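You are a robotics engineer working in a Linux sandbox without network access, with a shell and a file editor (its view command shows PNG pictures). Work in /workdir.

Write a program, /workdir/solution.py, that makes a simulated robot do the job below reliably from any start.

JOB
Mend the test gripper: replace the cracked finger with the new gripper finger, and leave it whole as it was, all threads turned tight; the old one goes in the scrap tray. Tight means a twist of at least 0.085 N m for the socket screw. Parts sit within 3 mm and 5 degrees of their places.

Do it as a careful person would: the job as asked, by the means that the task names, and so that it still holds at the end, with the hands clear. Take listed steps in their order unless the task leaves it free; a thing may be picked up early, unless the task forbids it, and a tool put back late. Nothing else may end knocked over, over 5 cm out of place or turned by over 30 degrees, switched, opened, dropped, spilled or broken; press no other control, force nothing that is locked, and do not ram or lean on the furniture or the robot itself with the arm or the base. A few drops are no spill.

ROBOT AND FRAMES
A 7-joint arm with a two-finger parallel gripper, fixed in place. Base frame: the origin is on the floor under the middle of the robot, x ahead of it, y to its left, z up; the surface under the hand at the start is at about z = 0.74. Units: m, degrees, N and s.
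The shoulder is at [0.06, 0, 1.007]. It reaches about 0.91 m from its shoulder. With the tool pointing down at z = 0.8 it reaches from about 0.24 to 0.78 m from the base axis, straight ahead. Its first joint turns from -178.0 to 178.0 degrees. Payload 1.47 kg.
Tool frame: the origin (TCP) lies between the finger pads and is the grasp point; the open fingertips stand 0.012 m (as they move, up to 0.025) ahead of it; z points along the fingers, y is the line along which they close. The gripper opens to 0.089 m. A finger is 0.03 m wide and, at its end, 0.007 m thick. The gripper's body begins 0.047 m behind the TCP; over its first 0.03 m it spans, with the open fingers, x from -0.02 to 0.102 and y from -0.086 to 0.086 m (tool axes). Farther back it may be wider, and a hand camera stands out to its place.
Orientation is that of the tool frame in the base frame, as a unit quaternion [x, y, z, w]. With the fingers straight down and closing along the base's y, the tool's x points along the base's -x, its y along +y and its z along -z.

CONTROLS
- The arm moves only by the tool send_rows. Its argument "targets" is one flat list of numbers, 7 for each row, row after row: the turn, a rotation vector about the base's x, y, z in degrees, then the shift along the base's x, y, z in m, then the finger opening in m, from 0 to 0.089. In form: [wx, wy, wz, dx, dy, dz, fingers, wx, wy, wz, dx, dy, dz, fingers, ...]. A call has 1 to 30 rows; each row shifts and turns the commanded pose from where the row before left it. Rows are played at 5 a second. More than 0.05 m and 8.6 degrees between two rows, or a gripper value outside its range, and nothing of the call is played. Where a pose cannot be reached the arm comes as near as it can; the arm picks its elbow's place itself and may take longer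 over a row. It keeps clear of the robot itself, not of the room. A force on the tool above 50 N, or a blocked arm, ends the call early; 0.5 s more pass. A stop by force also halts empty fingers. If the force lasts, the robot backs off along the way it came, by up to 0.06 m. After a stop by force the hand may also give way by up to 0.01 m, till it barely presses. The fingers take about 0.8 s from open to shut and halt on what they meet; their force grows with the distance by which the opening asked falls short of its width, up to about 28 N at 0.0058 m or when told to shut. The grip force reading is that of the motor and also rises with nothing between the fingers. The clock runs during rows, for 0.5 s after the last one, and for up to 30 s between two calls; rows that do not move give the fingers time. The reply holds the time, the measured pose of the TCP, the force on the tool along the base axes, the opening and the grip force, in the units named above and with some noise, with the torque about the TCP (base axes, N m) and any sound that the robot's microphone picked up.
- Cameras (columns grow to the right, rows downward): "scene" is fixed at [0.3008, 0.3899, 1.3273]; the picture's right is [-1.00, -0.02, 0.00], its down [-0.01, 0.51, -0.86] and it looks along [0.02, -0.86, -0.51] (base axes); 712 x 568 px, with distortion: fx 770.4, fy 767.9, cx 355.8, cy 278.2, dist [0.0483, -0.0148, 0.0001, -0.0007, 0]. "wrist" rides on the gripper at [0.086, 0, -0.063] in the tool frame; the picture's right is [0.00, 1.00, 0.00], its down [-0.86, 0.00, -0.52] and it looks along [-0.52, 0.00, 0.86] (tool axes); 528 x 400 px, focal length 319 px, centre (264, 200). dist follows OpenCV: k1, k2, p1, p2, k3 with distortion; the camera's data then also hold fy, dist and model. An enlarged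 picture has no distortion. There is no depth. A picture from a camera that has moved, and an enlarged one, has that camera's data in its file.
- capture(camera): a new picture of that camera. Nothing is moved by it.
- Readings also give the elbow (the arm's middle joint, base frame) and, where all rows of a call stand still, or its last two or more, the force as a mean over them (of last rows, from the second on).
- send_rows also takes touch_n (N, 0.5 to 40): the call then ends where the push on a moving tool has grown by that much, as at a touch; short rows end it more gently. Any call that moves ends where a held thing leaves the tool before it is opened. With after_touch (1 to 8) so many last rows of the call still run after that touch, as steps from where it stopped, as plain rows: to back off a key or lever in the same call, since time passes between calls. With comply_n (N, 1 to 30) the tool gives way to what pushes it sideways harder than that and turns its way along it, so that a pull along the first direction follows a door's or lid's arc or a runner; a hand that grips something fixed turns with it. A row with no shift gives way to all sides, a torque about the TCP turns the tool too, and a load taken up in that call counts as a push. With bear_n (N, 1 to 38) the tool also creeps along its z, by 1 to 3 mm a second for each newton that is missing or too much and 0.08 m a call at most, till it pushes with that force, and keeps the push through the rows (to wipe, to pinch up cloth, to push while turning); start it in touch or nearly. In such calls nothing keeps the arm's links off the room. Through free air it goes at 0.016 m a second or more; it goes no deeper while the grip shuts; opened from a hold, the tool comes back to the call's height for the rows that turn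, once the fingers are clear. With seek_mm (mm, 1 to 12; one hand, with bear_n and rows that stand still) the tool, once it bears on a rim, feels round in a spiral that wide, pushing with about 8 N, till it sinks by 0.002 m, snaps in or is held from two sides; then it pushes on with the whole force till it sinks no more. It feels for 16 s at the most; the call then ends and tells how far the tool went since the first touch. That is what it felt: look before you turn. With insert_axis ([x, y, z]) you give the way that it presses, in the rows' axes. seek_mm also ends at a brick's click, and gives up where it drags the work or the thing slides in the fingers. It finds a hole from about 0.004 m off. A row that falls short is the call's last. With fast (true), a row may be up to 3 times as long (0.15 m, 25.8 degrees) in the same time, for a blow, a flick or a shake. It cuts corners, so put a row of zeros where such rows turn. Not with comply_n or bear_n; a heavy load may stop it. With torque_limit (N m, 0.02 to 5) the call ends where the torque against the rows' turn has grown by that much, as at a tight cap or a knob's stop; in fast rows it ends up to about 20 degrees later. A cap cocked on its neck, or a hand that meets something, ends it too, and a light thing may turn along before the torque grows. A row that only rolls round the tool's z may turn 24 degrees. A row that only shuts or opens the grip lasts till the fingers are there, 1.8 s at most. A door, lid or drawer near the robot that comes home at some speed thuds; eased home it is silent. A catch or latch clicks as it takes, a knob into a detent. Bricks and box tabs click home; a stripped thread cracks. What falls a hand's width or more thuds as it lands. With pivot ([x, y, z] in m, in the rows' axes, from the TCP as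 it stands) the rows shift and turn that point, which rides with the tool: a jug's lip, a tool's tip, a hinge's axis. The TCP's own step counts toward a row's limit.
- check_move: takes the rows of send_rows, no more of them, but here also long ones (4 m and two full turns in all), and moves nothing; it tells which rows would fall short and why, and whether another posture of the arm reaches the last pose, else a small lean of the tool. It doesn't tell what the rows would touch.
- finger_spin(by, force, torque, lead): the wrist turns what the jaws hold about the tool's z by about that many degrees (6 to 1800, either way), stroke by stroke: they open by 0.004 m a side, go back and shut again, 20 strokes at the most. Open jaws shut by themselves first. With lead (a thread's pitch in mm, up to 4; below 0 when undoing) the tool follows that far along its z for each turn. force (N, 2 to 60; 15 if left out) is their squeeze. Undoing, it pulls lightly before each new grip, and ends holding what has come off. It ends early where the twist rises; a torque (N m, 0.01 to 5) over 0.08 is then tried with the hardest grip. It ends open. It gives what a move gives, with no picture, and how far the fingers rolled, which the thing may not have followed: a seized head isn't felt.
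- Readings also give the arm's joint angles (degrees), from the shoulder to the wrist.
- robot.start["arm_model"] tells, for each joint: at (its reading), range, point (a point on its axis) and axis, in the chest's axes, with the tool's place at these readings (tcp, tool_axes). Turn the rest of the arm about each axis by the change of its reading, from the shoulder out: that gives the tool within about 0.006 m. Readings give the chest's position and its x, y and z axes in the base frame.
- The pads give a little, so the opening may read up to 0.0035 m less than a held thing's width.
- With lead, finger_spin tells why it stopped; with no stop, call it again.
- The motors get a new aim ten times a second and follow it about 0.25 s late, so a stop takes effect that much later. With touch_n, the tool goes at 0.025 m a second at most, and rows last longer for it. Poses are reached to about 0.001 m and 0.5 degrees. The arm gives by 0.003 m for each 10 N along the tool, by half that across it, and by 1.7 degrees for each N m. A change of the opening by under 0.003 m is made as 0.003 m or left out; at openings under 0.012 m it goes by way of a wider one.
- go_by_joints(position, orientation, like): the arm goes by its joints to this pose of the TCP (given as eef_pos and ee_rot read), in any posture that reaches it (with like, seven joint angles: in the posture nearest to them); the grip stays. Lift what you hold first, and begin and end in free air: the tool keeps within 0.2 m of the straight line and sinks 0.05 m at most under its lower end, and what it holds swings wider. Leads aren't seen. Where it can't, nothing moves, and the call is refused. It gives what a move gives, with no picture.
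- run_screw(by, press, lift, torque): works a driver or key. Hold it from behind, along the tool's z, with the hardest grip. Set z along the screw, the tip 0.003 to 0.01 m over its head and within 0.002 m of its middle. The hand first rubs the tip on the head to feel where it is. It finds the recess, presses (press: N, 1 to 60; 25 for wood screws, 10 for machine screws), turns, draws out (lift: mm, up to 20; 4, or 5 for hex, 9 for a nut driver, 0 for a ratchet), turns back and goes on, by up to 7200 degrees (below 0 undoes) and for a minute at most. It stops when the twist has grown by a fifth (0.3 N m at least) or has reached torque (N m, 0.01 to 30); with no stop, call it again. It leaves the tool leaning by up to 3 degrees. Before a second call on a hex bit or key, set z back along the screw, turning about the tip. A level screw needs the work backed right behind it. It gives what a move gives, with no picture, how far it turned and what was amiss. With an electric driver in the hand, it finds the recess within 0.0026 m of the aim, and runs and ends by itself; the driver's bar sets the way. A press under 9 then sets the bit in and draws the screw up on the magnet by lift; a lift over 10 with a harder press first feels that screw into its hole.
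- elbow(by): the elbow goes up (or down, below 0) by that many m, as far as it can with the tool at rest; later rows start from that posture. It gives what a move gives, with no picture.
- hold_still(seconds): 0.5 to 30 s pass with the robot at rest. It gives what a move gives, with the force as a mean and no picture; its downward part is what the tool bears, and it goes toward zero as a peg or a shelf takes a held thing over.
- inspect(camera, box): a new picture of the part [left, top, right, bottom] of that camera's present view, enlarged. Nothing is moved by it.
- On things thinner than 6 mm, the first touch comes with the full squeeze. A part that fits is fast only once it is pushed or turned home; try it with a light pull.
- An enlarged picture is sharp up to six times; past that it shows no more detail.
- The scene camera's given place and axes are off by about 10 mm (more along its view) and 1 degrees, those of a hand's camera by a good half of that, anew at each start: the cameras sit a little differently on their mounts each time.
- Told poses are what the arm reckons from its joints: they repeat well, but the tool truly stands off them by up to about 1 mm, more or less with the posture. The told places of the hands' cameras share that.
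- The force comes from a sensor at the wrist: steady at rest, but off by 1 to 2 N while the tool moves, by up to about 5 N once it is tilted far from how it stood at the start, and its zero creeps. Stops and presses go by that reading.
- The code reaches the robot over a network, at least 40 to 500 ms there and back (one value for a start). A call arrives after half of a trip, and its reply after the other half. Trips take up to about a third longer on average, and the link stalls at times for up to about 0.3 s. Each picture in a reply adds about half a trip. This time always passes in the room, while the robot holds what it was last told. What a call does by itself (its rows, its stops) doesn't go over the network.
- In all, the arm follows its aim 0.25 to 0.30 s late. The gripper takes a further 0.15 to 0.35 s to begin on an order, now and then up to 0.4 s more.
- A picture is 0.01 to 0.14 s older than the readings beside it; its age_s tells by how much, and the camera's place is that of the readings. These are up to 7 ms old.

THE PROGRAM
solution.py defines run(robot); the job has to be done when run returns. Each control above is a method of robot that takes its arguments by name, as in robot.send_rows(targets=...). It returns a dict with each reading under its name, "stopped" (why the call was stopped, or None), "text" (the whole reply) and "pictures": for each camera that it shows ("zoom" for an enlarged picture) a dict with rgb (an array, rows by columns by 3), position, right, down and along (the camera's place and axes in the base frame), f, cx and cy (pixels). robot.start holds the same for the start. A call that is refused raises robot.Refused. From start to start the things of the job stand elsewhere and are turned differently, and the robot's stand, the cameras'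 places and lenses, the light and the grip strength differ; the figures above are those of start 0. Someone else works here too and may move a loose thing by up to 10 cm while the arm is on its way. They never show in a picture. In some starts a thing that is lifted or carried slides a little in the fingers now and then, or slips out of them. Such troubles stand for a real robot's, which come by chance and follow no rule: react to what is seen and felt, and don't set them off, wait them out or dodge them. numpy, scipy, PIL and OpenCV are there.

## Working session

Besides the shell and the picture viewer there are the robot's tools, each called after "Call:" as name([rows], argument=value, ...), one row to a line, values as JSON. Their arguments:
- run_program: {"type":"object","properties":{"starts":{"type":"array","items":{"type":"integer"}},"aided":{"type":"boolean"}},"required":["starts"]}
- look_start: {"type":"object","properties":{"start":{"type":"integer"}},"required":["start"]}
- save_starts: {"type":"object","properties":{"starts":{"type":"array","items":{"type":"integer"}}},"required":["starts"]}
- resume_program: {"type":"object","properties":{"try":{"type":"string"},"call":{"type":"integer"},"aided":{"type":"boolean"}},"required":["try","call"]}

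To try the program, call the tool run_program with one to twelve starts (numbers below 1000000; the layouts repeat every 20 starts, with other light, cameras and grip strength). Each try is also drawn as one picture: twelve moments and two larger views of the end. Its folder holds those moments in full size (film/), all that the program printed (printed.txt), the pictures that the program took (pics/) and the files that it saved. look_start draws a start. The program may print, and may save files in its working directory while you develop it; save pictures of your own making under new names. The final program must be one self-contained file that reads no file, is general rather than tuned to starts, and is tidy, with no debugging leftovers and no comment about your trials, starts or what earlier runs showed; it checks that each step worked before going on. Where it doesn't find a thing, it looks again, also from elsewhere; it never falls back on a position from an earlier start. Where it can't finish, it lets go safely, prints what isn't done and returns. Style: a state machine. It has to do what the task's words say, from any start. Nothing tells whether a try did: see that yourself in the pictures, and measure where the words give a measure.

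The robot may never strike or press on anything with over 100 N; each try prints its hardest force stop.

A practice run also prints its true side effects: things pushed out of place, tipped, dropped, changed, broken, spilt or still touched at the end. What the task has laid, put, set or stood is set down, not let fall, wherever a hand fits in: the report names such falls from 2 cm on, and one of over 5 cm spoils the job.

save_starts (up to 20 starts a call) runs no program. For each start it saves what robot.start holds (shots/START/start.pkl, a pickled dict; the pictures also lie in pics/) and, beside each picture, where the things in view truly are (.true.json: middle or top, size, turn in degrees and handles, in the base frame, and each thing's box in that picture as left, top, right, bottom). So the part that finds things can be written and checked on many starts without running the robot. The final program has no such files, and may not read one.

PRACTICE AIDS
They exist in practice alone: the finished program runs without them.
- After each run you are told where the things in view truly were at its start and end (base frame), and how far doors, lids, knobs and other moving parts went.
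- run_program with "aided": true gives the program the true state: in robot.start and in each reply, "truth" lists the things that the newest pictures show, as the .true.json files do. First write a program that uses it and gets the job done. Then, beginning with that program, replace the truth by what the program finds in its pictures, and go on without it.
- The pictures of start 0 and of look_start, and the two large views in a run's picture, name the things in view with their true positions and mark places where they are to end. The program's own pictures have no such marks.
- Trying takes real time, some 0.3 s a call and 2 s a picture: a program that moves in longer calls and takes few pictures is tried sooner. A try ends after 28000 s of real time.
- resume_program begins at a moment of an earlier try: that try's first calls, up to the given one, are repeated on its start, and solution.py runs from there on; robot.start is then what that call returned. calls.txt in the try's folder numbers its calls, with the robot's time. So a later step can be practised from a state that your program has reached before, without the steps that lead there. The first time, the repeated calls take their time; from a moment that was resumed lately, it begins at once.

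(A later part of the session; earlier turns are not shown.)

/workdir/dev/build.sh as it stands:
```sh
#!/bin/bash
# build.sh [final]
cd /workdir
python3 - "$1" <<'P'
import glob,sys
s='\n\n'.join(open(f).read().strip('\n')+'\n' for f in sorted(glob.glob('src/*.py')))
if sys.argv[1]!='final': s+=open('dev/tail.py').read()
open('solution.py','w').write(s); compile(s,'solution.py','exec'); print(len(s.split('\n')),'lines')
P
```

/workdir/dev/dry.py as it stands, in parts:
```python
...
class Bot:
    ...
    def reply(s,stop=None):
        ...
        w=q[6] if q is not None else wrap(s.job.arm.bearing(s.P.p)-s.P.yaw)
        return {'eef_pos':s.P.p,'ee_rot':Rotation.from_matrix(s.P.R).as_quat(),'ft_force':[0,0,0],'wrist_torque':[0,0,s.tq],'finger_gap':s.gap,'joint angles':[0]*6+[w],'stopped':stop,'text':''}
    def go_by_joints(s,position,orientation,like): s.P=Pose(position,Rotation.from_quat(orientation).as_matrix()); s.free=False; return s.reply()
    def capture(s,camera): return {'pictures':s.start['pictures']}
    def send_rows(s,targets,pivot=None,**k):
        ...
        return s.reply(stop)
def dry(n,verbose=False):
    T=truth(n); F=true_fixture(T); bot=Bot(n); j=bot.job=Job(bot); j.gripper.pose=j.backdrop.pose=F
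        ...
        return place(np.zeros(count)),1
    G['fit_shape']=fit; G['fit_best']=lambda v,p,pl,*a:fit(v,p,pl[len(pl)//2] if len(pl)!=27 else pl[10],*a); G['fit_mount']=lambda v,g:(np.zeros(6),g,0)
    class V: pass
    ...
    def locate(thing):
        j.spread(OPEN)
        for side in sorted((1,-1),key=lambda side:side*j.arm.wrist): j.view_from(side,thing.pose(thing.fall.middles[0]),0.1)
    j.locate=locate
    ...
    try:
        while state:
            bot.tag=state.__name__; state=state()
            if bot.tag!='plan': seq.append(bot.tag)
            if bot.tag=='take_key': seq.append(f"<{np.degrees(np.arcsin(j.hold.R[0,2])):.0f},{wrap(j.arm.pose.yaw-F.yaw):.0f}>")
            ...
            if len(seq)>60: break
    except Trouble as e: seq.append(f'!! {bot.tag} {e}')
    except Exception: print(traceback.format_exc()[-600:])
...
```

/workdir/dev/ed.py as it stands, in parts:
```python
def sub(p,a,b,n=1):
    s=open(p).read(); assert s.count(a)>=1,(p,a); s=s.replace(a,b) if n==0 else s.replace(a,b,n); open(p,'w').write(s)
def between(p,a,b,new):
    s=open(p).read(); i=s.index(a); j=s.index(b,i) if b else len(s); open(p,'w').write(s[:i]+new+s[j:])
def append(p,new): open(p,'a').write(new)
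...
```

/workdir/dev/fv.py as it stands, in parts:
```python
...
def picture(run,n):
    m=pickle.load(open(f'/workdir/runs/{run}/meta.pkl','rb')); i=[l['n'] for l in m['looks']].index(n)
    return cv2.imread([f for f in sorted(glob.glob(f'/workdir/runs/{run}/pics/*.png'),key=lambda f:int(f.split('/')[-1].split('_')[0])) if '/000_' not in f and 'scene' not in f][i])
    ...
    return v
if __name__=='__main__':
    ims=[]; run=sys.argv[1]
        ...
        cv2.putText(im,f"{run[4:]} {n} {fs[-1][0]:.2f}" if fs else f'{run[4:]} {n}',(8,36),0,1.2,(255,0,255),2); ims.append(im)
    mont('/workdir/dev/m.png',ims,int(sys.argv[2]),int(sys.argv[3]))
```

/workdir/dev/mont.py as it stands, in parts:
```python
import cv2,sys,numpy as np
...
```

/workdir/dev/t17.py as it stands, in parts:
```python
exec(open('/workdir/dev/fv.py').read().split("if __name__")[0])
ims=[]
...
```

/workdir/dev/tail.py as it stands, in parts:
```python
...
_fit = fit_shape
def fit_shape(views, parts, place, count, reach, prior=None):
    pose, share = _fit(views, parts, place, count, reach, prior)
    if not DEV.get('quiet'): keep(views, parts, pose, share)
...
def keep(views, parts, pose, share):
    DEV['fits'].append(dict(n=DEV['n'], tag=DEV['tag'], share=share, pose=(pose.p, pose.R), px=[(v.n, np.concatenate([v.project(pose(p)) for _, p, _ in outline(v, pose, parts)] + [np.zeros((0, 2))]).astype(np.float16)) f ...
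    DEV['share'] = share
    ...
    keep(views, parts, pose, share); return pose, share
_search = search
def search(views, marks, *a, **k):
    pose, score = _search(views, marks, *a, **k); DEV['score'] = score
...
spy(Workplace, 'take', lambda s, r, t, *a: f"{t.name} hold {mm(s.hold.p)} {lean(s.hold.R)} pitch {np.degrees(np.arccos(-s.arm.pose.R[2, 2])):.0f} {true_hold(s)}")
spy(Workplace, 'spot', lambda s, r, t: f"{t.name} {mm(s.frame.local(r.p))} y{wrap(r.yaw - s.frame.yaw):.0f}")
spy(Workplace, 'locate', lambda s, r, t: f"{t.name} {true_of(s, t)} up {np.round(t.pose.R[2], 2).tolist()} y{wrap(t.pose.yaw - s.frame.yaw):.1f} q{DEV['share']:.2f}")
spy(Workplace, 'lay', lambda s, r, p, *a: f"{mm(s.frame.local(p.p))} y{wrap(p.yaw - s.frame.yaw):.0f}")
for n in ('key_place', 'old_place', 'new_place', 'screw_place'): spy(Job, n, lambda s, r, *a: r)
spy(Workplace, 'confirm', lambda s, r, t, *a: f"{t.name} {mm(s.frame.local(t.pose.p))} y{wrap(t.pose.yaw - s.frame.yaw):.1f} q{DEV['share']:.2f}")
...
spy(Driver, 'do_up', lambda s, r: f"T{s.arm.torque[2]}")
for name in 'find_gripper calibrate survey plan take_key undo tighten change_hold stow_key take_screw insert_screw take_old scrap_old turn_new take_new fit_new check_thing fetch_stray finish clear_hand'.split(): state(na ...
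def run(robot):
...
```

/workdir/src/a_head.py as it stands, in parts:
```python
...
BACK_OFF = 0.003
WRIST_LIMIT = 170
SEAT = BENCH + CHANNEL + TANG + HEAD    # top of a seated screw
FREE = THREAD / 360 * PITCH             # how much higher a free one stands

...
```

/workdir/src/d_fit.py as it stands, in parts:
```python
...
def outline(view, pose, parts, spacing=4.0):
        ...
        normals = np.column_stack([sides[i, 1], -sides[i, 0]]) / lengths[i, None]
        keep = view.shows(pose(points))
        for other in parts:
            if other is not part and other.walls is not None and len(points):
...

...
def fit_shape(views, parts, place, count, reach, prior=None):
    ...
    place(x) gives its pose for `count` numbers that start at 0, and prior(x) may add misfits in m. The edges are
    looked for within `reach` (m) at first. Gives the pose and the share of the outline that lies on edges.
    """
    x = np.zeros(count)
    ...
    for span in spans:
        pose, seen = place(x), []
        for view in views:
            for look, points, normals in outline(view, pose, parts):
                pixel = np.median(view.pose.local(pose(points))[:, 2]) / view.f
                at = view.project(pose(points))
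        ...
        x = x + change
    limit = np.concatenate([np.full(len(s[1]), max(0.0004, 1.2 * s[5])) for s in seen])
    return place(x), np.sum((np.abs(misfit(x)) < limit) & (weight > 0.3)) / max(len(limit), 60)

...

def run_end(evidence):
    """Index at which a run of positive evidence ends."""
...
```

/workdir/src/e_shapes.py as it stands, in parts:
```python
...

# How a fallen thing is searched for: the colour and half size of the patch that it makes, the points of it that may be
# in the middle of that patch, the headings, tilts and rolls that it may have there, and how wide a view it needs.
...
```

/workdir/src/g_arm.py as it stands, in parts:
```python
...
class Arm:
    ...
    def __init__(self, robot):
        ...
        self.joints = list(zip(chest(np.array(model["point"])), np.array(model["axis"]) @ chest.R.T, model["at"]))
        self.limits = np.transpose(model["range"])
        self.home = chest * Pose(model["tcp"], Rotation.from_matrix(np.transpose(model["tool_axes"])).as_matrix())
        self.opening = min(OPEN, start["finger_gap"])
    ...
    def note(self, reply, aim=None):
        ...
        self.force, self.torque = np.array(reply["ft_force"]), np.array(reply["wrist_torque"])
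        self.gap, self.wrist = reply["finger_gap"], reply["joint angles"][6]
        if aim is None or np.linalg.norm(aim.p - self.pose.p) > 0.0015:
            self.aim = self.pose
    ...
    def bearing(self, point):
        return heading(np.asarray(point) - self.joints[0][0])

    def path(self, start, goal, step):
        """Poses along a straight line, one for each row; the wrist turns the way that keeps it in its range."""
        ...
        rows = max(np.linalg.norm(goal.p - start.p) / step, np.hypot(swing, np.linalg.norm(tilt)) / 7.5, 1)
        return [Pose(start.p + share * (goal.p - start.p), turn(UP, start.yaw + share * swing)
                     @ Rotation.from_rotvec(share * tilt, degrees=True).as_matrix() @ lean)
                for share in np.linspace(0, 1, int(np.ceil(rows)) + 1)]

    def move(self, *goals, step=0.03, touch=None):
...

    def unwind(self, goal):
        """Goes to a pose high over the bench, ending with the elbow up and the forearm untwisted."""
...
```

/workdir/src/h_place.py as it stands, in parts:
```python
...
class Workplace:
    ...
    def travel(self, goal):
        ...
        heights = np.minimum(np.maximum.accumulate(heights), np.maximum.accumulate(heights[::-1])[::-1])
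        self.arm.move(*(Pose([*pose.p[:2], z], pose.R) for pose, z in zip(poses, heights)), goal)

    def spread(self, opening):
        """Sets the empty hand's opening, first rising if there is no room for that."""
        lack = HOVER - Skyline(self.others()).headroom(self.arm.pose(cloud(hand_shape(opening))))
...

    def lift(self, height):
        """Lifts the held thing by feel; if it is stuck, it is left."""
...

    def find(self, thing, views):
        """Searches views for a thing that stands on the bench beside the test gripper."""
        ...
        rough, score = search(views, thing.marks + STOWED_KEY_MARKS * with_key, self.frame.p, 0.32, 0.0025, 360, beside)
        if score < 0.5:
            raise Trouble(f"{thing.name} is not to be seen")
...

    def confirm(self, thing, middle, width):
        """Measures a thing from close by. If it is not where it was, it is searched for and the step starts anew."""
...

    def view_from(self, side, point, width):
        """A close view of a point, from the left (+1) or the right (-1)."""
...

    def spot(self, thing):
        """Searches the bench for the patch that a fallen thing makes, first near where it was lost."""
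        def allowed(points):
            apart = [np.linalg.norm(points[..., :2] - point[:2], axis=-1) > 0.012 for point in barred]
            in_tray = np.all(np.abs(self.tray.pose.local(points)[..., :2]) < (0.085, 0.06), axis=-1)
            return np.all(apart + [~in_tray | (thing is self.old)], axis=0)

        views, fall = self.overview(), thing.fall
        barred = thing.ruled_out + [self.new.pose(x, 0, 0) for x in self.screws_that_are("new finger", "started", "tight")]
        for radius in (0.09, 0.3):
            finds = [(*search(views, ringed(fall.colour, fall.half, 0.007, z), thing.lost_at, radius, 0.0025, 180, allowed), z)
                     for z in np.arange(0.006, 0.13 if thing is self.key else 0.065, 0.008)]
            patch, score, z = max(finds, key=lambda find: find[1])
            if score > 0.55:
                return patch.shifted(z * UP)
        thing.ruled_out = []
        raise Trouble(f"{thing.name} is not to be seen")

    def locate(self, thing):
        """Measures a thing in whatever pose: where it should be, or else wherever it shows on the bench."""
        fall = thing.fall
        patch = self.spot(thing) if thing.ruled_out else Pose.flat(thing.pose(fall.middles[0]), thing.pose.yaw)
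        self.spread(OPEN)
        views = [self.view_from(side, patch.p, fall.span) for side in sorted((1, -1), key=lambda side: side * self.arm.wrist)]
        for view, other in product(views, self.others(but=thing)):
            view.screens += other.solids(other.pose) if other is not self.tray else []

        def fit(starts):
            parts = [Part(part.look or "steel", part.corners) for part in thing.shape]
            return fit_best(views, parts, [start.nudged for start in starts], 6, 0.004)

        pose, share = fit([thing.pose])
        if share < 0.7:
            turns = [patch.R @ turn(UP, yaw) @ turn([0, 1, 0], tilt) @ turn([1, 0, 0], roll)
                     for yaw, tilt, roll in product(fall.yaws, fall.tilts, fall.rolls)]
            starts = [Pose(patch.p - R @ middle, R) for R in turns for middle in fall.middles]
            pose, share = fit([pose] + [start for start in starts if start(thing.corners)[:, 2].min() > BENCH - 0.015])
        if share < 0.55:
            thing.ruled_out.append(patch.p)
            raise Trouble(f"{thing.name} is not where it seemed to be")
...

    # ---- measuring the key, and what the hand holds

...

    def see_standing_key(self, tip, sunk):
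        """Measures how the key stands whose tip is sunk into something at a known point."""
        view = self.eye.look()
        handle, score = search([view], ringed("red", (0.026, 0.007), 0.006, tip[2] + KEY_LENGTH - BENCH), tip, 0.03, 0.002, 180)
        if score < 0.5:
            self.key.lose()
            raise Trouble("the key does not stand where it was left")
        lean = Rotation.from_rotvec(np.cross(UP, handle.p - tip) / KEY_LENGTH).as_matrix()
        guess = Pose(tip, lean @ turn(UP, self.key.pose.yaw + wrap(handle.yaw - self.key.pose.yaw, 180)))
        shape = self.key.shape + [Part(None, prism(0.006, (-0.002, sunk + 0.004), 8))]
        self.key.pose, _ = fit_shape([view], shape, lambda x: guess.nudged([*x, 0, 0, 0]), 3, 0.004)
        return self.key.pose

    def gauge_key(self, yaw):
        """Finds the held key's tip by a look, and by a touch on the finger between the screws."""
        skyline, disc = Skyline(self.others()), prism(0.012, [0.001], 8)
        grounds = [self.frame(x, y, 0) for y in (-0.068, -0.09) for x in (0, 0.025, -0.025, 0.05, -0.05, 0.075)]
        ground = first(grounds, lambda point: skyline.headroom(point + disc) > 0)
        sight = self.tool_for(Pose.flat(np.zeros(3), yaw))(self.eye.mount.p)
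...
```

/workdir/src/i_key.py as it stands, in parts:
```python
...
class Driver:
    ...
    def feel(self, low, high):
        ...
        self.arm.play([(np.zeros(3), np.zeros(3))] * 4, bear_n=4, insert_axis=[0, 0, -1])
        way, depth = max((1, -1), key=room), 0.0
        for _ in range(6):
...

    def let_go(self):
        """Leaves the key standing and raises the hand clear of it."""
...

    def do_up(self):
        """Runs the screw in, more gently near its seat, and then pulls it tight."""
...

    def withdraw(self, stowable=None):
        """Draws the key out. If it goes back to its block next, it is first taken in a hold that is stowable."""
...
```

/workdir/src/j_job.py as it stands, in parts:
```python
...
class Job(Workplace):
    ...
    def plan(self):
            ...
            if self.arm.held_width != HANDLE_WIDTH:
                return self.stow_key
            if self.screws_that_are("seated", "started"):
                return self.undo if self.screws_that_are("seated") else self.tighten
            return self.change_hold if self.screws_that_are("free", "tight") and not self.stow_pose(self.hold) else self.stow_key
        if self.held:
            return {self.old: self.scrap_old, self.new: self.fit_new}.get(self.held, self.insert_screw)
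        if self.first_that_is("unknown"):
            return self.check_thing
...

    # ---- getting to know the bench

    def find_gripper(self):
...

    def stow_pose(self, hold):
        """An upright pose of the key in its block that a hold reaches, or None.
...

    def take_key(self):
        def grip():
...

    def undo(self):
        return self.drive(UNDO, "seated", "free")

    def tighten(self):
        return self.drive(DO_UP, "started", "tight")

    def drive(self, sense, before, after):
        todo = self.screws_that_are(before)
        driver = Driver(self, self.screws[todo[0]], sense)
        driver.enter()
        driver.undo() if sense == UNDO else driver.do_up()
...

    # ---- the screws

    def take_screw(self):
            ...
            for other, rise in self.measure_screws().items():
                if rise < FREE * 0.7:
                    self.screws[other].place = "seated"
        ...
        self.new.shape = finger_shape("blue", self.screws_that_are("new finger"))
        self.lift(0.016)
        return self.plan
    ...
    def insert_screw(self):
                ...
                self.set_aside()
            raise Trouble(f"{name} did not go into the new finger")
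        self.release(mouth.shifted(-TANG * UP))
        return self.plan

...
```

```bash
cd /workdir; cat > /tmp/e2.py <<'EOF'
exec(open('/workdir/dev/ed.py').read())
# fitting
sub(D,"    limit = np.concatenate([np.full(len(s[1]), max(0.0004, 1.2 * s[5])) for s in seen])",
"""    size = np.linalg.norm(np.ptp(np.concatenate([part.corners for part in parts]), axis=0))
    limit = np.concatenate([np.full(len(s[1]), max(0.0004, 0.006 * size, 1.2 * s[5])) for s in seen])""")
sub(D,"def run_end(evidence):",'''def fit_freely(views, parts, starts, rounds):
    """Fits a shape in all six directions from some poses, and then again and again from round about the best fits."""
    corners = np.concatenate([part.corners for part in parts])
    middle = Pose((corners.min(0) + corners.max(0)) / 2, np.eye(3))
    size, random = np.linalg.norm(np.ptp(corners, axis=0)), np.random.default_rng(0)
    stiffness = np.array([0.02, 0.02, 0.02, 0, 0, 0])

    def fit(start):
        return fit_shape(views, parts, lambda x: (start * middle).nudged(x) * middle.inverse(), 6, 0.002 + 0.03 * size,
                         lambda x: stiffness * x)

    fits = sorted(map(fit, starts), key=lambda fit: -fit[1])
    for _ in range(rounds):
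        if fits[0][1] > 0.85:
            break
        hops = random.normal(0, [0.15] * 3 + [0.06 * size] * 3, (40, 6))
        starts = [(fits[i % min(5, len(fits))][0] * middle).nudged(hop) * middle.inverse() for i, hop in enumerate(hops)]
        fits = sorted(fits + [fit(start) for start in starts], key=lambda fit: -fit[1])
    return fits[0]


def run_end(evidence):''')
between(H,"    def locate(self, thing):","    # ---- measuring the key",'''    def locate(self, thing):
        """Measures a thing in whatever pose: where it should be, or else wherever it shows on the bench."""
        fall, starts, point = thing.fall, [thing.pose], thing.pose(thing.fall.middle)
        if thing.ruled_out:
            patch = self.spot(thing)
            turns = [patch.R @ turn(UP, yaw) @ turn([0, 1, 0], tilt) @ turn([1, 0, 0], roll)
                     for yaw, tilt, roll in product(fall.yaws, fall.tilts, fall.rolls)]
            starts, point = [Pose(patch.p - R @ fall.middle, R) for R in turns], patch.p
            starts = [start for start in starts if start(thing.corners)[:, 2].min() > BENCH - 0.02]
        self.spread(OPEN)
        views = [self.view_from(side, point, fall.span) for side in sorted((1, -1), key=lambda side: side * self.arm.wrist)]
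        for view, other in product(views, self.others(but=thing)):
            view.screens += other.solids(other.pose) if other is not self.tray else []
        parts = [Part(part.look or "steel", part.corners) for part in thing.shape]
        pose, share = fit_freely(views, parts, starts, 6 if thing.ruled_out or fall is not SCREW_FALL else 0)
        if share < 0.6:
            thing.ruled_out.append(point)
            raise Trouble(f"{thing.name} is not where it seemed to be")
        thing.pose, thing.ruled_out = pose, []

''')
between(E,"# How a fallen thing is searched for",None,'''# How a fallen thing is searched for: the colour and half size of the patch that it makes, the point of it that is
# in the middle of that patch, the headings, tilts and rolls that it may have there, and how wide a view it needs.
Fall = namedtuple("Fall", "colour half middle yaws tilts rolls span")
KEY_FALL = Fall("red", (0.024, 0.007), (0, 0, KEY_LENGTH), [0], (0, -20, 20, -45, 45), range(0, 360, 12), 0.24)
SCREW_FALL = Fall("changed", (0.005, 0.005), (0, 0, 0.014), range(0, 360, 20), [0], (0, 50, 85, 180), 0.06)
FINGER_FALL = Fall("changed", (0.055, 0.008), (-0.035, 0, 0.009), (0, 180), (0, -14, 14), (0, 90, 180, 270), 0.2)
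''')
between(H,"    def see_standing_key(self, tip, sunk):","    def gauge_key",'''    def see_standing_key(self, tip, sunk):
        """Measures how the key stands whose tip is sunk into something at a known point."""
        def fit(leans):
            places = [lambda x, lean=lean: upright.nudged([*(x[:2] + lean), x[2], 0, 0, x[3]]) for lean in leans]
            return fit_best(views, shape, places, 4, 0.004, lambda x: 2 * x[3:])

        views, upright = [self.eye.look()], Pose.flat(tip, self.key.pose.yaw)
        shape = self.key.shape + [Part(None, prism(0.006, (-0.002, sunk + 0.004), 8))]
        pose, share = fit([(0, 0)])
        if share < 0.7:
            pose, share = fit(product(np.linspace(-0.3, 0.3, 11), repeat=2))
        if share < 0.45:
            self.key.lose()
            raise Trouble("the key does not stand where it was left")
        self.key.pose = Pose(tip, pose.R)
        return self.key.pose

''')
between(H,"    def lift(self, height):","    def let_go",'''    def lift(self, height, stuck="unknown"):
        """Lifts the held thing by feel. If it does not come, it is left, and its place is named so."""
        thing = self.held
        if self.arm.shift(height * UP, step=0.005, touch=9):
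            self.release(thing.pose)
            thing.place = stuck
            raise Trouble(f"{thing.name} is stuck")

''')
sub(J,"self.lift(0.016)",'self.lift(0.016, "unknown" if parked else "seated")')
sub(J,"if rise < FREE * 0.7:","if rise < FREE * 0.3:")
# driver
sub(I,"way, depth = max((1, -1), key=room), 0.0","way, depth = DO_UP if room(DO_UP) > 75 else UNDO, 0.0")
between(I,"    def undo(self):","    def do_up(self):",'''    def undo(self):
        """Runs the screw out. A free screw would not hold the key up, so the last stroke begins well before that."""
        needed = max(400, (SEAT + FREE - self.top[2]) / PITCH * 360 + 50)
        while self.turned < needed:
            self.regrip(26)
            room = self.arm.wrist_room(UNDO)
            if self.stroke(max(20, room - 180) if 0 < needed - self.turned - room < 180 else room, 24, 0.6):
                raise Trouble(f"{self.screw.name} does not turn")

''')
between(I,"    def withdraw(self",None,'''    def withdraw(self):
        self.arm.shift(0.015 * UP, step=0.005)
        self.work.gauged = True
''')
sub(J,'''            return self.change_hold if self.screws_that_are("free", "tight") and not self.stow_pose(self.hold) else self.stow_key
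''','''            return self.stow_key
''')
between(J,"    def stow_pose(self, hold):","    def take_key(self):",'''    def tipped(self, pose, hold, fits):
        """An upright pose of the key, tipped towards the robot by as little as lets a hold reach it, or None."""
        axis = turn(UP, self.arm.bearing(pose.p) - 90)[:, 0]
        return first((Pose(pose.p, turn(axis, tilt) @ pose.R) for tilt in range(0, 13, 2)), lambda pose: fits(pose * hold.inverse()))

    def stow_pose(self, hold):
        """An upright pose of the key in its block that a hold reaches, or None.

        Held by the handle, the key goes in as it stood; held by the shaft, as nearly so as the arm allows.
        """
        fits, rest = self.fitting(HANDLE_WIDTH + PLAY, but=self.key), self.key_at_rest()
        skews = [0] if abs(hold.R[1, 1]) > 0.7 else [0] + [side * skew for skew in range(15, 91, 15) for side in (1, -1)]

        def swing(pose):
            return abs(wrap((pose * hold.inverse()).yaw - self.arm.bearing(rest.p)) + self.arm.wrist)

        poses = [pose for skew in skews
                 for pose in sorted((Pose.flat(rest.p, rest.yaw + skew + flip) for flip in (0, 180)), key=swing)]
        return first(poses, lambda pose: all(self.tipped(pose.shifted(z * UP), hold, fits) for z in (0.008, 0.05))
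                     and first(handle_grips(pose, 0), lambda grip: fits(grip, grip.shifted(0.04 * UP))))

''')
between(J,"        todo = self.screws_that_are(before)","    # ---- the screws",'''        driver = Driver(self, self.screws[self.screws_that_are(before)[0]], sense)
        driver.enter()
        driver.undo() if sense == UNDO else driver.do_up()
        driver.screw.place = after
        driver.withdraw()
        return self.plan

    def stow_key(self):
        def over(height):
            return sure(self.tipped(rest.shifted(height * UP), self.hold, fits))

        depth, by_handle = BLOCK_TOP - KEY_REST, self.arm.held_width == HANDLE_WIDTH
        rest, fits = sure(self.stow_pose(self.hold)), self.fitting(HANDLE_WIDTH + PLAY, but=self.key)
        if by_handle:
            self.travel(self.tool_for(over(0.045).shifted(-0.016 * self.block.pose.R[:, 0])))
            self.confirm(self.block, (0, 0, BLOCK_TOP), 0.15)
            self.see_held_key()
            rest = Pose(self.key_at_rest().p, rest.R)
        mouth = over(depth + HOVER).shifted(-HOVER * UP)
        self.travel(self.tool_for(mouth.shifted(HOVER * UP)))
        if not self.sink(mouth, 0.007, 7 if by_handle else 19):
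            self.arm.shift(0.012 * UP)
            if not by_handle:
                self.set_aside()
            raise Trouble("the key did not go into its block")
        aside = (self.held_pose().p - mouth.p) * [1, 1, 0]
        self.arm.move(*(self.tool_for(over(z).shifted(aside)) for z in (0.016, 0.002)), step=0.003, touch=5)
        self.release(rest)
        return self.plan

''')
sub(J,'''            raise Trouble(f"{name} did not go into the new finger")
''','''            raise Trouble(f"{name} did not go into the new finger")
        self.confirm(self.new, (-0.02, 0, TANG), 0.13, measure=False)
''')
between(H,"    def confirm(self, thing, middle, width):","    def view_from",'''    def confirm(self, thing, middle, width, measure=True):
        """Looks at a thing from close by. If it is not where it was, it is searched for and the step starts anew."""
        pose, share = self.fit_flat([self.look(thing.pose(middle), width)], thing.shape, thing.pose, 0.004)
        if share < (0.55 if measure else 0.3):
            self.find(thing, self.overview())
            raise Trouble(f"{thing.name} was not where it had been")
        if measure:
            thing.pose = pose

''')
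# elbow
sub(G,'''        self.gap, self.wrist = reply["finger_gap"], reply["joint angles"][6]
''','''        self.gap, self.elbow = reply["finger_gap"], np.array(reply["elbow"])
        self.upper_arm, self.wrist = reply["joint angles"][2], reply["joint angles"][6]
''')
sub(G,'''    def unwind(self, goal):''','''    def raise_elbow(self):
        """Brings the elbow back up if it has wandered to the side; the tool stays."""
        line = self.pose(0, 0, -0.27) - self.joints[1][0]
        if abs((self.elbow - self.joints[1][0]) @ unit(np.cross(UP, line))) > 0.05:
            self.note(self.robot.elbow(by=0.3))

    def unwind(self, goal):''')
sub(H,'''for pose, z in zip(poses, heights)), goal)
''','''for pose, z in zip(poses, heights)), goal)
        if not self.held:
            self.arm.raise_elbow()
''')
sub(J,'''        if self.first_that_is("unknown"):''','''        if abs(self.arm.upper_arm) > 70:
            return self.unwind
        if self.first_that_is("unknown"):''')
sub(J,'''    # ---- getting to know the bench
''','''    def unwind(self):
        high = Pose(self.frame(-0.03, -0.03, 0.25), tool_down(self.frame.yaw))
        self.spread(OPEN)
        self.arm.shift(max(0.0, high.p[2] - self.arm.pose.p[2]) * UP + (high.p - self.arm.pose.p) * [0.4, 0.4, 0])
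        self.arm.unwind(high)
        return self.plan

    # ---- getting to know the bench
''')
T='/workdir/dev/tail.py'
sub(T,"tighten change_hold stow_key","tighten unwind stow_key")
sub(T,"_search = search\n",'''_free = fit_freely
def fit_freely(views, parts, *a):
    DEV['quiet'] = True; pose, share = _free(views, parts, *a); DEV['quiet'] = False
    keep(views, parts, pose, share); return pose, share
_search = search
''')
sub('/workdir/dev/dry.py',"'stopped':stop,","'stopped':stop,'elbow':np.array([0.06,0,1.3]),")
sub('/workdir/dev/dry.py',"thing.fall.middles[0]","thing.fall.middle")
sub('/workdir/dev/dry.py',"    def capture(s,camera)","    def elbow(s,by): return s.reply()\n    def capture(s,camera)")
sub('/workdir/dev/dry.py',"fit(v,p,pl[len(pl)//2] if len(pl)!=27 else pl[10],*a)","fit(v,p,pl[len(pl)//2] if len(pl)!=27 else pl[10],*a)")
EOF
python3 /tmp/e2.py && dev/build.sh && python3 dev/dry.py 0 1 4 9 19 | cut -c1-250
cat > dev/t20.py <<'EOF'
# offline locate tests on recorded close views
exec(open('/workdir/dev/fv.py').read().split("if __name__")[0])
def meta(run): return pickle.load(open(f'/workdir/runs/{run}/meta.pkl','rb'))
def test(run,n,kind,patch=None,start=None):
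    m=meta(run); ns=[l['n'] for l in m['looks']]; i=ns.index(n); views=[view(run,k) for k in ns[i-1:i+1]]; F=Pose(*views[0].meta['frame'])
    shape,fall={'key':(key_shape(),KEY_FALL),'new':(finger_shape('blue'),FINGER_FALL),'old':(finger_shape(None),FINGER_FALL),'screw':(screw_shape(),SCREW_FALL)}[kind]
    thing=Thing('', '',shape)
    for v in views: v.screens+=Thing('','',gripper_shape()).solids(F)
    if patch:
        P=F*Pose.flat(np.array(patch[:3])/1000,patch[3])
        turns=[P.R@turn(UP,y)@turn([0,1,0],t)@turn([1,0,0],r) for y,t,r in product(fall.yaws,fall.tilts,fall.rolls)]
        starts=[Pose(P.p-R@fall.middle,R) for R in turns]; starts=[s for s in starts if s(thing.corners)[:,2].min()>BENCH-0.02]
    else: starts=[F*Pose.flat(np.array(start[:3])/1000,start[3])]
    parts=[Part(p.look or 'steel',p.corners) for p in shape]; t=time.time()
    pose,share=fit_freely(views,parts,starts,6)
    print(run,n,kind,len(starts),f'q{share:.2f} {time.time()-t:.1f}s',np.round(F.local(pose((thing.corners.min(0)+thing.corners.max(0))/2))*1000,1),np.round(pose.R[2],2))
    return [draw(v,pose,parts) for v in views]
if __name__=='__main__':
    ims=test('016_start5',45,'new',start=(-71.7,-192.4,0,-81.6))+test('016_start5',53,'new',(-67.3,-149.7,14,101))+test('016_start6',50,'new',(-150.7,-92.2,22,-7))+test('016_start4',177,'key',(134.2,-62.8,14,43))
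    mont('/workdir/dev/m.png',ims,4,390)
EOF
python3 dev/t20.py
```

```text
1980 lines
0 t762 <-0,12> <-0,12> finish [] 0 []
1 t755 <10,-7> <10,-7> finish [] 11 [('check_thing', [0.031, -0.133, 0.161], None), ('check_thing', [0.032, -0.129, 0.166], None), ('check_thing', [0.033, -0.126, 0.171], None)]
4 t739 <15,0> <15,0> finish [] 9 [('check_thing', [0.129, -0.149, 0.162], None), ('check_thing', [0.129, -0.147, 0.167], None), ('check_thing', [0.128, -0.144, 0.171], None)]
9 t746 <10,0> <10,0> finish [] 7 [('check_thing', [0.09, -0.185, 0.16], None), ('check_thing', [0.089, -0.182, 0.164], None), ('check_thing', [0.089, -0.179, 0.169], None)]
19 t767 <10,0> <10,0> finish [] 10 [('stow_key', [0.1, -0.186, 0.151], None), ('stow_key', [0.1, -0.186, 0.151], None), ('check_thing', [0.101, -0.181, 0.157], None)]
016_start5 45 new 1 q0.90 7.3s [ -84.8 -164.2    8.8] [ 0.01 -0.01  1.  ]
016_start5 53 new 24 q0.94 38.5s [ -21.3 -133.9  175. ] [-0.82 -0.58  0.03]
016_start6 50 new 24 q0.98 18.1s [-170.4  -76.3    9.6] [0.   0.01 1.  ]
016_start4 177 key 95 q0.91 20.5s [150.9 -35.3  16.1] [-0.95  0.01  0.3 ]
```

```bash
cd /workdir; cat > /tmp/e3.py <<'EOF'
exec(open('/workdir/dev/ed.py').read())
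sub(D,"        keep = view.shows(pose(points))\n","        keep = np.ones(len(points), bool)\n")
sub(D,"def fit_shape(views, parts, place, count, reach, prior=None):","def fit_shape(views, parts, place, count, reach, prior=None, in_view=0.0):")
sub(D,"""Gives the pose and the share of the outline that lies on edges.
""","""Gives the pose and the share of the visible outline that lies on
    edges; if less of the outline than `in_view` is visible, that counts against it.
""")
sub(D,'''        pose, seen = place(x), []
        for view in views:
            for look, points, normals in outline(view, pose, parts):
''','''        pose, seen, whole = place(x), [], 0
        for view in views:
            for look, points, normals in outline(view, pose, parts):
                whole, visible = whole + len(points), view.shows(pose(points))
                if not visible.any():
                    continue
                points, normals = points[visible], normals[visible]
''')
sub(D,"/ max(len(limit), 60)","/ max(len(limit), 60, in_view * whole)")
sub(D,"lambda x: stiffness * x)","lambda x: stiffness * x, 0.55)")
sub(A,"WRIST_LIMIT = 170\n","WRIST_LIMIT = 170\nWRIST_BACK, STRETCH = 0.269, 0.726   # the wrist lies this far behind the TCP, and this far from the shoulder at most\n")
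sub(G,"        line = self.pose(0, 0, -0.27) - self.joints[1][0]\n        if abs((self.elbow - self.joints[1][0]) @ unit(np.cross(UP, line))) > 0.05:",
"        side = unit(np.cross(UP, self.pose(0, 0, -WRIST_BACK) - self.shoulder))\n        if abs((self.elbow - self.shoulder) @ side) > 0.05:")
sub(G,"        self.limits = np.transpose(model[\"range\"])\n","        self.limits, self.shoulder = np.transpose(model[\"range\"]), np.array([*self.joints[0][0][:2], self.joints[1][0][2]])\n")
sub(G,"heading(np.asarray(point) - self.joints[0][0])","heading(np.asarray(point) - self.shoulder)")
sub(G,'''    def path(self, start, goal, step):''','''    def within_reach(self, pose):
        """A pose, drawn in towards the robot if the arm is too short for it."""
        wrist = pose(0, 0, -WRIST_BACK) - self.shoulder
        beyond = np.hypot(*wrist[:2]) - np.sqrt(STRETCH ** 2 - wrist[2] ** 2)
        return pose.shifted(-max(0.0, beyond) * unit(wrist * [1, 1, 0]))

    def path(self, start, goal, step):''')
sub(G,'''        return [Pose(start.p + share * (goal.p - start.p), turn(UP, start.yaw + share * swing)
                     @ Rotation.from_rotvec(share * tilt, degrees=True).as_matrix() @ lean)
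                for share in np.linspace(0, 1, int(np.ceil(rows)) + 1)]
''','''        poses = [Pose(start.p + share * (goal.p - start.p), turn(UP, start.yaw + share * swing)
                      @ Rotation.from_rotvec(share * tilt, degrees=True).as_matrix() @ lean)
                 for share in np.linspace(0, 1, int(np.ceil(rows)) + 1)]
        return [self.within_reach(pose) for pose in poses]
''')
T='/workdir/dev/tail.py'
sub(T,'''def fit_shape(views, parts, place, count, reach, prior=None):
    pose, share = _fit(views, parts, place, count, reach, prior)''','''def fit_shape(views, parts, *a):
    pose, share = _fit(views, parts, *a)''')
sub(T,"np.concatenate([v.project(pose(p)) for","np.concatenate([v.project(pose(p[v.shows(pose(p))])) for")
EOF
python3 /tmp/e3.py && dev/build.sh && python3 dev/dry.py 1 4 9 19 | cut -c1-250; python3 dev/t20.py; python3 - <<'EOF'
exec(open('/workdir/dev/off.py').read())
class R: start=pickle.load(open('/workdir/shots/0/start.pkl','rb'))
a=Arm(R); print(a.shoulder,[np.round(j[0],3).tolist() for j in a.joints],a.limits)
for z,pitch in ((.8,0),(.84,0),(.88,0),(.95,0),(1.05,0),(.8,30),(.85,-20)):
    r=[r for r in np.arange(.5,.95,.001) if a.posture(Pose([.06+r,0,z],tool_down(0,pitch))) is not None][-1]
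    print(z,pitch,round(r,3),np.linalg.norm(Pose([.06+r,0,z],tool_down(0,pitch))(0,0,-WRIST_BACK)-a.shoulder).round(4))
EOF
```

```text
1993 lines
1 t756 <10,-7> <10,-7> finish [] 0 []
4 t739 <15,0> <15,0> finish [] 0 []
9 t746 <10,0> <10,0> finish [] 0 []
19 t767 <10,0> <10,0> finish [] 0 []
016_start5 45 new 1 q0.90 6.4s [ -84.8 -164.2    8.8] [ 0.01 -0.01  1.  ]
016_start5 53 new 24 q0.48 30.7s [ -71.4 -154.5    0.3] [-0.22 -0.97  0.13]
016_start6 50 new 24 q0.98 14.3s [-170.4  -76.3    9.6] [0.   0.01 1.  ]
016_start4 177 key 95 q0.91 17.8s [150.9 -35.3  16.1] [-0.95  0.01  0.3 ]
[ 5.990e-02 -1.000e-04  1.007e+00] [[0.06, -0.0, 1.007], [0.06, -0.0, 1.007], [0.013, 0.056, 1.291], [0.044, 0.017, 1.304], [0.261, -0.258, 1.333], [0.261, -0.258, 1.333], [0.308, -0.318, 1.236]] [[-175. -116. -175.   -3. -175.  -95. -175.]
 [ 175.  118.  175.  181.  175.  178.  175.]]
0.8 0 0.724 0.7267
0.84 0 0.72 0.7273
0.88 0 0.714 0.7281
0.95 0 0.696 0.7277
1.05 0 0.657 0.7274
0.8 30 0.837 0.7031
0.85 -20 0.628 0.7264
```

```bash
cd /workdir; cat > /tmp/e4.py <<'EOF'
exec(open('/workdir/dev/ed.py').read())
between(H,"    def find(self, thing, views):","        if score < 0.5:",'''    def beside(self, points):
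        """Which points lie off the test gripper's plate."""
        return np.any(np.abs(self.frame.local(points)[..., :2] - [0.014, 0.034]) > [0.12, 0.08], axis=-1)

    def find(self, thing, views):
        """Searches views for a thing that stands on the bench."""
        with_key = thing is self.block and self.key.place == "block"
        rough, score = search(views, thing.marks + STOWED_KEY_MARKS * with_key, self.frame.p, 0.32, 0.0025, 360, self.beside)
''')
between(H,"    def spot(self, thing):","        self.spread(OPEN)\n        views = [self.view_from",'''    def spot(self, thing):
        """Searches the bench for a fallen thing, first near where it was lost; gives poses that it may have there."""
        def allowed(points):
            apart = [np.linalg.norm(points[..., :2] - point[:2], axis=-1) > 0.012 for point in barred]
            in_tray = np.all(np.abs(self.tray.pose.local(points)[..., :2]) < (0.085, 0.06), axis=-1)
            return np.all(apart + [~in_tray | (thing is self.old)], axis=0)

        views, fall = self.overview(), thing.fall
        if thing.marks and len(thing.ruled_out) == 1:
            upright, score = search(views, thing.marks, self.frame.p, 0.32, 0.0025, 360, self.beside)
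            if score > 0.6:
                return [upright]
        barred = thing.ruled_out + [self.new.pose(x, 0, 0) for x in self.screws_that_are("new finger", "started", "tight")]
        for radius in (0.09, 0.3):
            finds = [(*search(views, ringed(fall.colour, fall.half, 0.007, z), thing.lost_at, radius, 0.0025, 180, allowed), z)
                     for z in np.arange(0.006, 0.13 if thing is self.key else 0.065, 0.008)]
            patch, score, z = max(finds, key=lambda find: find[1])
            if score > 0.55:
                turns = [patch.R @ turn(UP, yaw) @ turn([0, 1, 0], tilt) @ turn([1, 0, 0], roll)
                         for yaw, tilt, roll in product(fall.yaws, fall.tilts, fall.rolls)]
                poses = [Pose(patch.p + z * UP - R @ fall.middle, R) for R in turns]
                return [pose for pose in poses if pose(thing.corners)[:, 2].min() > BENCH - 0.02]
        thing.ruled_out = []
        raise Trouble(f"{thing.name} is not to be seen")

    def locate(self, thing):
        """Measures a thing in whatever pose: where it should be, or else wherever it shows on the bench."""
        fall, starts = thing.fall, self.spot(thing) if thing.ruled_out else [thing.pose]
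        point = starts[0](fall.middle)
''')
sub('/workdir/dev/tail.py','''f"{t.name} {mm(s.frame.local(r.p))} y{wrap(r.yaw - s.frame.yaw):.0f}")
spy(Workplace, 'locate\'''','''f"{t.name} {mm(s.frame.local(r[0](t.fall.middle)))} y{wrap(r[0].yaw - s.frame.yaw):.0f} n{len(r)}")
spy(Workplace, 'locate\'''')
Y='/workdir/dev/dry.py'
sub(Y,"def dry(n,verbose=False):","def dry(n,upto=None):")
sub(Y,"            bot.tag=state.__name__; state=state()\n","            if state.__name__==upto: return j,bot\n            bot.tag=state.__name__; state=state()\n")
EOF
python3 /tmp/e4.py; cat > dev/rec.py <<'EOF'
# recovery planning coverage: rec.py kind count layouts...
src=open('/workdir/dev/dry.py').read().rsplit('for n in',1)[0]; exec(src)
import copy
from multiprocessing import Pool
kind,count=sys.argv[1],int(sys.argv[2])
def exact(things,but):
    solids=[s for t in things if t is not but and t.pose is not None for s in t.solids(t.pose)]
    return lambda pts: any(((pts@s.walls[:,:3].T+s.walls[:,3]).max(1)<-0.0003).any() for s in solids)
def one(n):
    rnd=np.random.default_rng(n); out=[]
    j,bot=dry(n,{'key':'take_screw','screw':'take_screw','old':'take_old','new':'take_new'}[kind])
    thing={'key':j.key,'screw':j.screws[FRONT],'old':j.old,'new':j.new}[kind]
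    saved=[(t,t.pose,t.place,t.shape) for t in j.things]; P0=bot.P
    for i in range(count):
        for t,pose,place,shape in saved: t.pose,t.place,t.shape=pose,place,shape
        j.held=j.arm.held_width=None; bot.P=P0; j.arm.note(bot.reply()); bot.bad=[]
        if kind=='screw' and i%2: thing=j.screws[REAR]; j.screws[FRONT].place='new finger'; j.screws[FRONT].pose=None; j.new.shape=finger_shape('blue',[FRONT])
        elif kind=='screw': thing=j.screws[FRONT]
        goal={'key':j.block.pose.p,'screw':j.new.pose.p,'old':j.tray.pose.p,'new':j.new.pose.p}[kind]; hit=exact(j.things,thing)
        while True:
            p=j.frame.p+rnd.uniform(0,1)*(goal-j.frame.p)+rnd.normal(0,0.035,3)*[1,1,0]
            if not j.beside(p): p[2]+=0.006
            roll={'key':[90],'screw':[81,81,81,180]}.get(kind,[0,0,90,-90,180]); pose=thing.lying(p,rnd.uniform(-180,180),rnd.choice(roll))
            pts=pose(cloud([q.corners for q in thing.shape]))
            if not hit(pts) and j.frame.local(pts)[:,0].min()>-0.23: break
        thing.pose,thing.place=pose,'unknown'; seq=[]; state=j.plan; where=np.round(j.frame.local(pose((thing.corners.min(0)+thing.corners.max(0))/2))*1000).astype(int).tolist(); t0=time.time()
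        try:
            while state.__name__ in('plan','check_thing','fetch_stray','stow_key','insert_screw','scrap_old','turn_new') and len(seq)<12:
                bot.tag=state.__name__; state=state()
                if bot.tag not in('plan','check_thing'): seq.append(bot.tag[:5])
            res='ok' if len(seq)<12 else 'loop'
        except Trouble as e: res=f'{bot.tag} {e}'
        out.append((res,len(seq),len(bot.bad),f"{n} {where} y{wrap(pose.yaw-j.frame.yaw):.0f} up{np.round(pose.R[2],1).tolist()} {seq} {res} {bot.bad[:1]}",time.time()-t0))
    return out
with Pool(8) as pool: R=sum(pool.map(one,list(map(int,sys.argv[3:])) or range(20)),[])
print(kind,Counter(r[0] for r in R),Counter(r[1] for r in R if r[0]=='ok'),'bad',sum(r[2]>0 for r in R),'tmax %.0f'%max(r[4] for r in R))
for r in [r for r in R if r[0]!='ok' or r[2]][:int(__import__('os').environ.get('N',14))]: print(r[3][:190])
EOF
nproc; export OMP_NUM_THREADS=1 OPENBLAS_NUM_THREADS=1; time timeout 560 python3 dev/rec.py screw 6 0 1 2 3 5 9 15 17
```

```text
2
screw Counter({'ok': 22, 'fetch_stray the hand cannot get at the front screw': 14, 'fetch_stray the hand cannot get at the rear screw': 12}) Counter({3: 21, 2: 1}) bad 6 tmax 13
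0 [-53, -63, 5] y-72 up[0.0, 1.0, 0.2] [] fetch_stray the hand cannot get at the rear screw []
0 [-111, -35, 11] y-86 up[0.0, 0.0, -1.0] [] fetch_stray the hand cannot get at the front screw []
1 [-39, -107, 11] y-158 up[0.0, 0.0, -1.0] ['fetch', 'fetch', 'inser'] ok [('check_thing', [-0.11, -0.207, 0.205], None)]
1 [-69, -147, 5] y1 up[0.0, 1.0, 0.2] [] fetch_stray the hand cannot get at the rear screw []
1 [-59, -57, 11] y-107 up[0.0, 0.0, -1.0] [] fetch_stray the hand cannot get at the front screw []
1 [-49, -35, 11] y-169 up[0.0, 1.0, 0.2] ['fetch', 'fetch', 'inser'] ok [('check_thing', [-0.113, -0.208, 0.166], None)]
1 [-143, -110, 11] y-75 up[0.0, 0.0, -1.0] ['fetch', 'fetch', 'inser'] ok [('check_thing', [-0.113, -0.208, 0.166], None)]
1 [58, -32, 11] y10 up[0.0, 1.0, 0.2] [] fetch_stray the hand cannot get at the rear screw []
2 [-64, -15, 17] y-9 up[0.0, 0.0, -1.0] [] fetch_stray the hand cannot get at the front screw []
2 [-51, -21, 17] y3 up[0.0, 0.0, -1.0] [] fetch_stray the hand cannot get at the rear screw []
2 [-126, -71, 11] y-41 up[0.0, 0.0, -1.0] [] fetch_stray the hand cannot get at the front screw []
2 [-33, 51, 11] y20 up[0.0, 1.0, 0.2] [] fetch_stray the hand cannot get at the rear screw []
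2 [-121, -55, 5] y-11 up[0.0, 1.0, 0.2] [] fetch_stray the hand cannot get at the front screw []
3 [-66, 66, 11] y169 up[0.0, 1.0, 0.2] [] fetch_stray the hand cannot get at the front screw []
real	0m22.432s
user	0m42.106s
sys	0m0.611s
```

```bash
cd /workdir; ls; ls dev src; wc -l src/*.py; cat dev/build.sh
```

```text
__pycache__
dev
pics
runs
shots
solution.py
src
start0
dev:
base.py
build.sh
bx.sh
cals.pkl
dry.py
ed.py
ex1.py
ex10.py
ex2.py
ex3.py
ex4.py
ex5.py
ex6.py
ex7.py
ex8.py
ex9.py
exlib.py
exs.py
fin.py
fv.py
head.py
lay.py
lg.py
m.png
m1.png
mont.py
off.py
old
pk.py
qs.py
rec.py
sc0.png
sc1.png
sc2.png
sc3.png
slides.py
src_015
t1.py
t10.py
t11.py
t12.py
t13.py
t14.py
t15.py
t16.py
t17.py
t2.py
t20.py
t3.py
t4.py
t5.py
t6.py
t7.py
t8.py
t9.py
tail.py
tip.py
tr.py
vis.py
wr.png

src:
a_head.py
b_base.py
c_cal.py
d_fit.py
e_shapes.py
f_find.py
g_arm.py
h_place.py
h_zgrips.py
i_key.py
j_job.py
   49 src/a_head.py
  128 src/b_base.py
   52 src/c_cal.py
  164 src/d_fit.py
  111 src/e_shapes.py
   69 src/f_find.py
  192 src/g_arm.py
  414 src/h_place.py
   50 src/h_zgrips.py
  152 src/i_key.py
  499 src/j_job.py
 1880 total
#!/bin/bash
# build.sh [final]
cd /workdir
python3 - "$1" <<'P'
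import glob,sys
s='\n\n'.join(open(f).read().strip('\n')+'\n' for f in sorted(glob.glob('src/*.py')))
if sys.argv[1]!='final': s+=open('dev/tail.py').read()
open('solution.py','w').write(s); compile(s,'solution.py','exec'); print(len(s.split('\n')),'lines')
P
```

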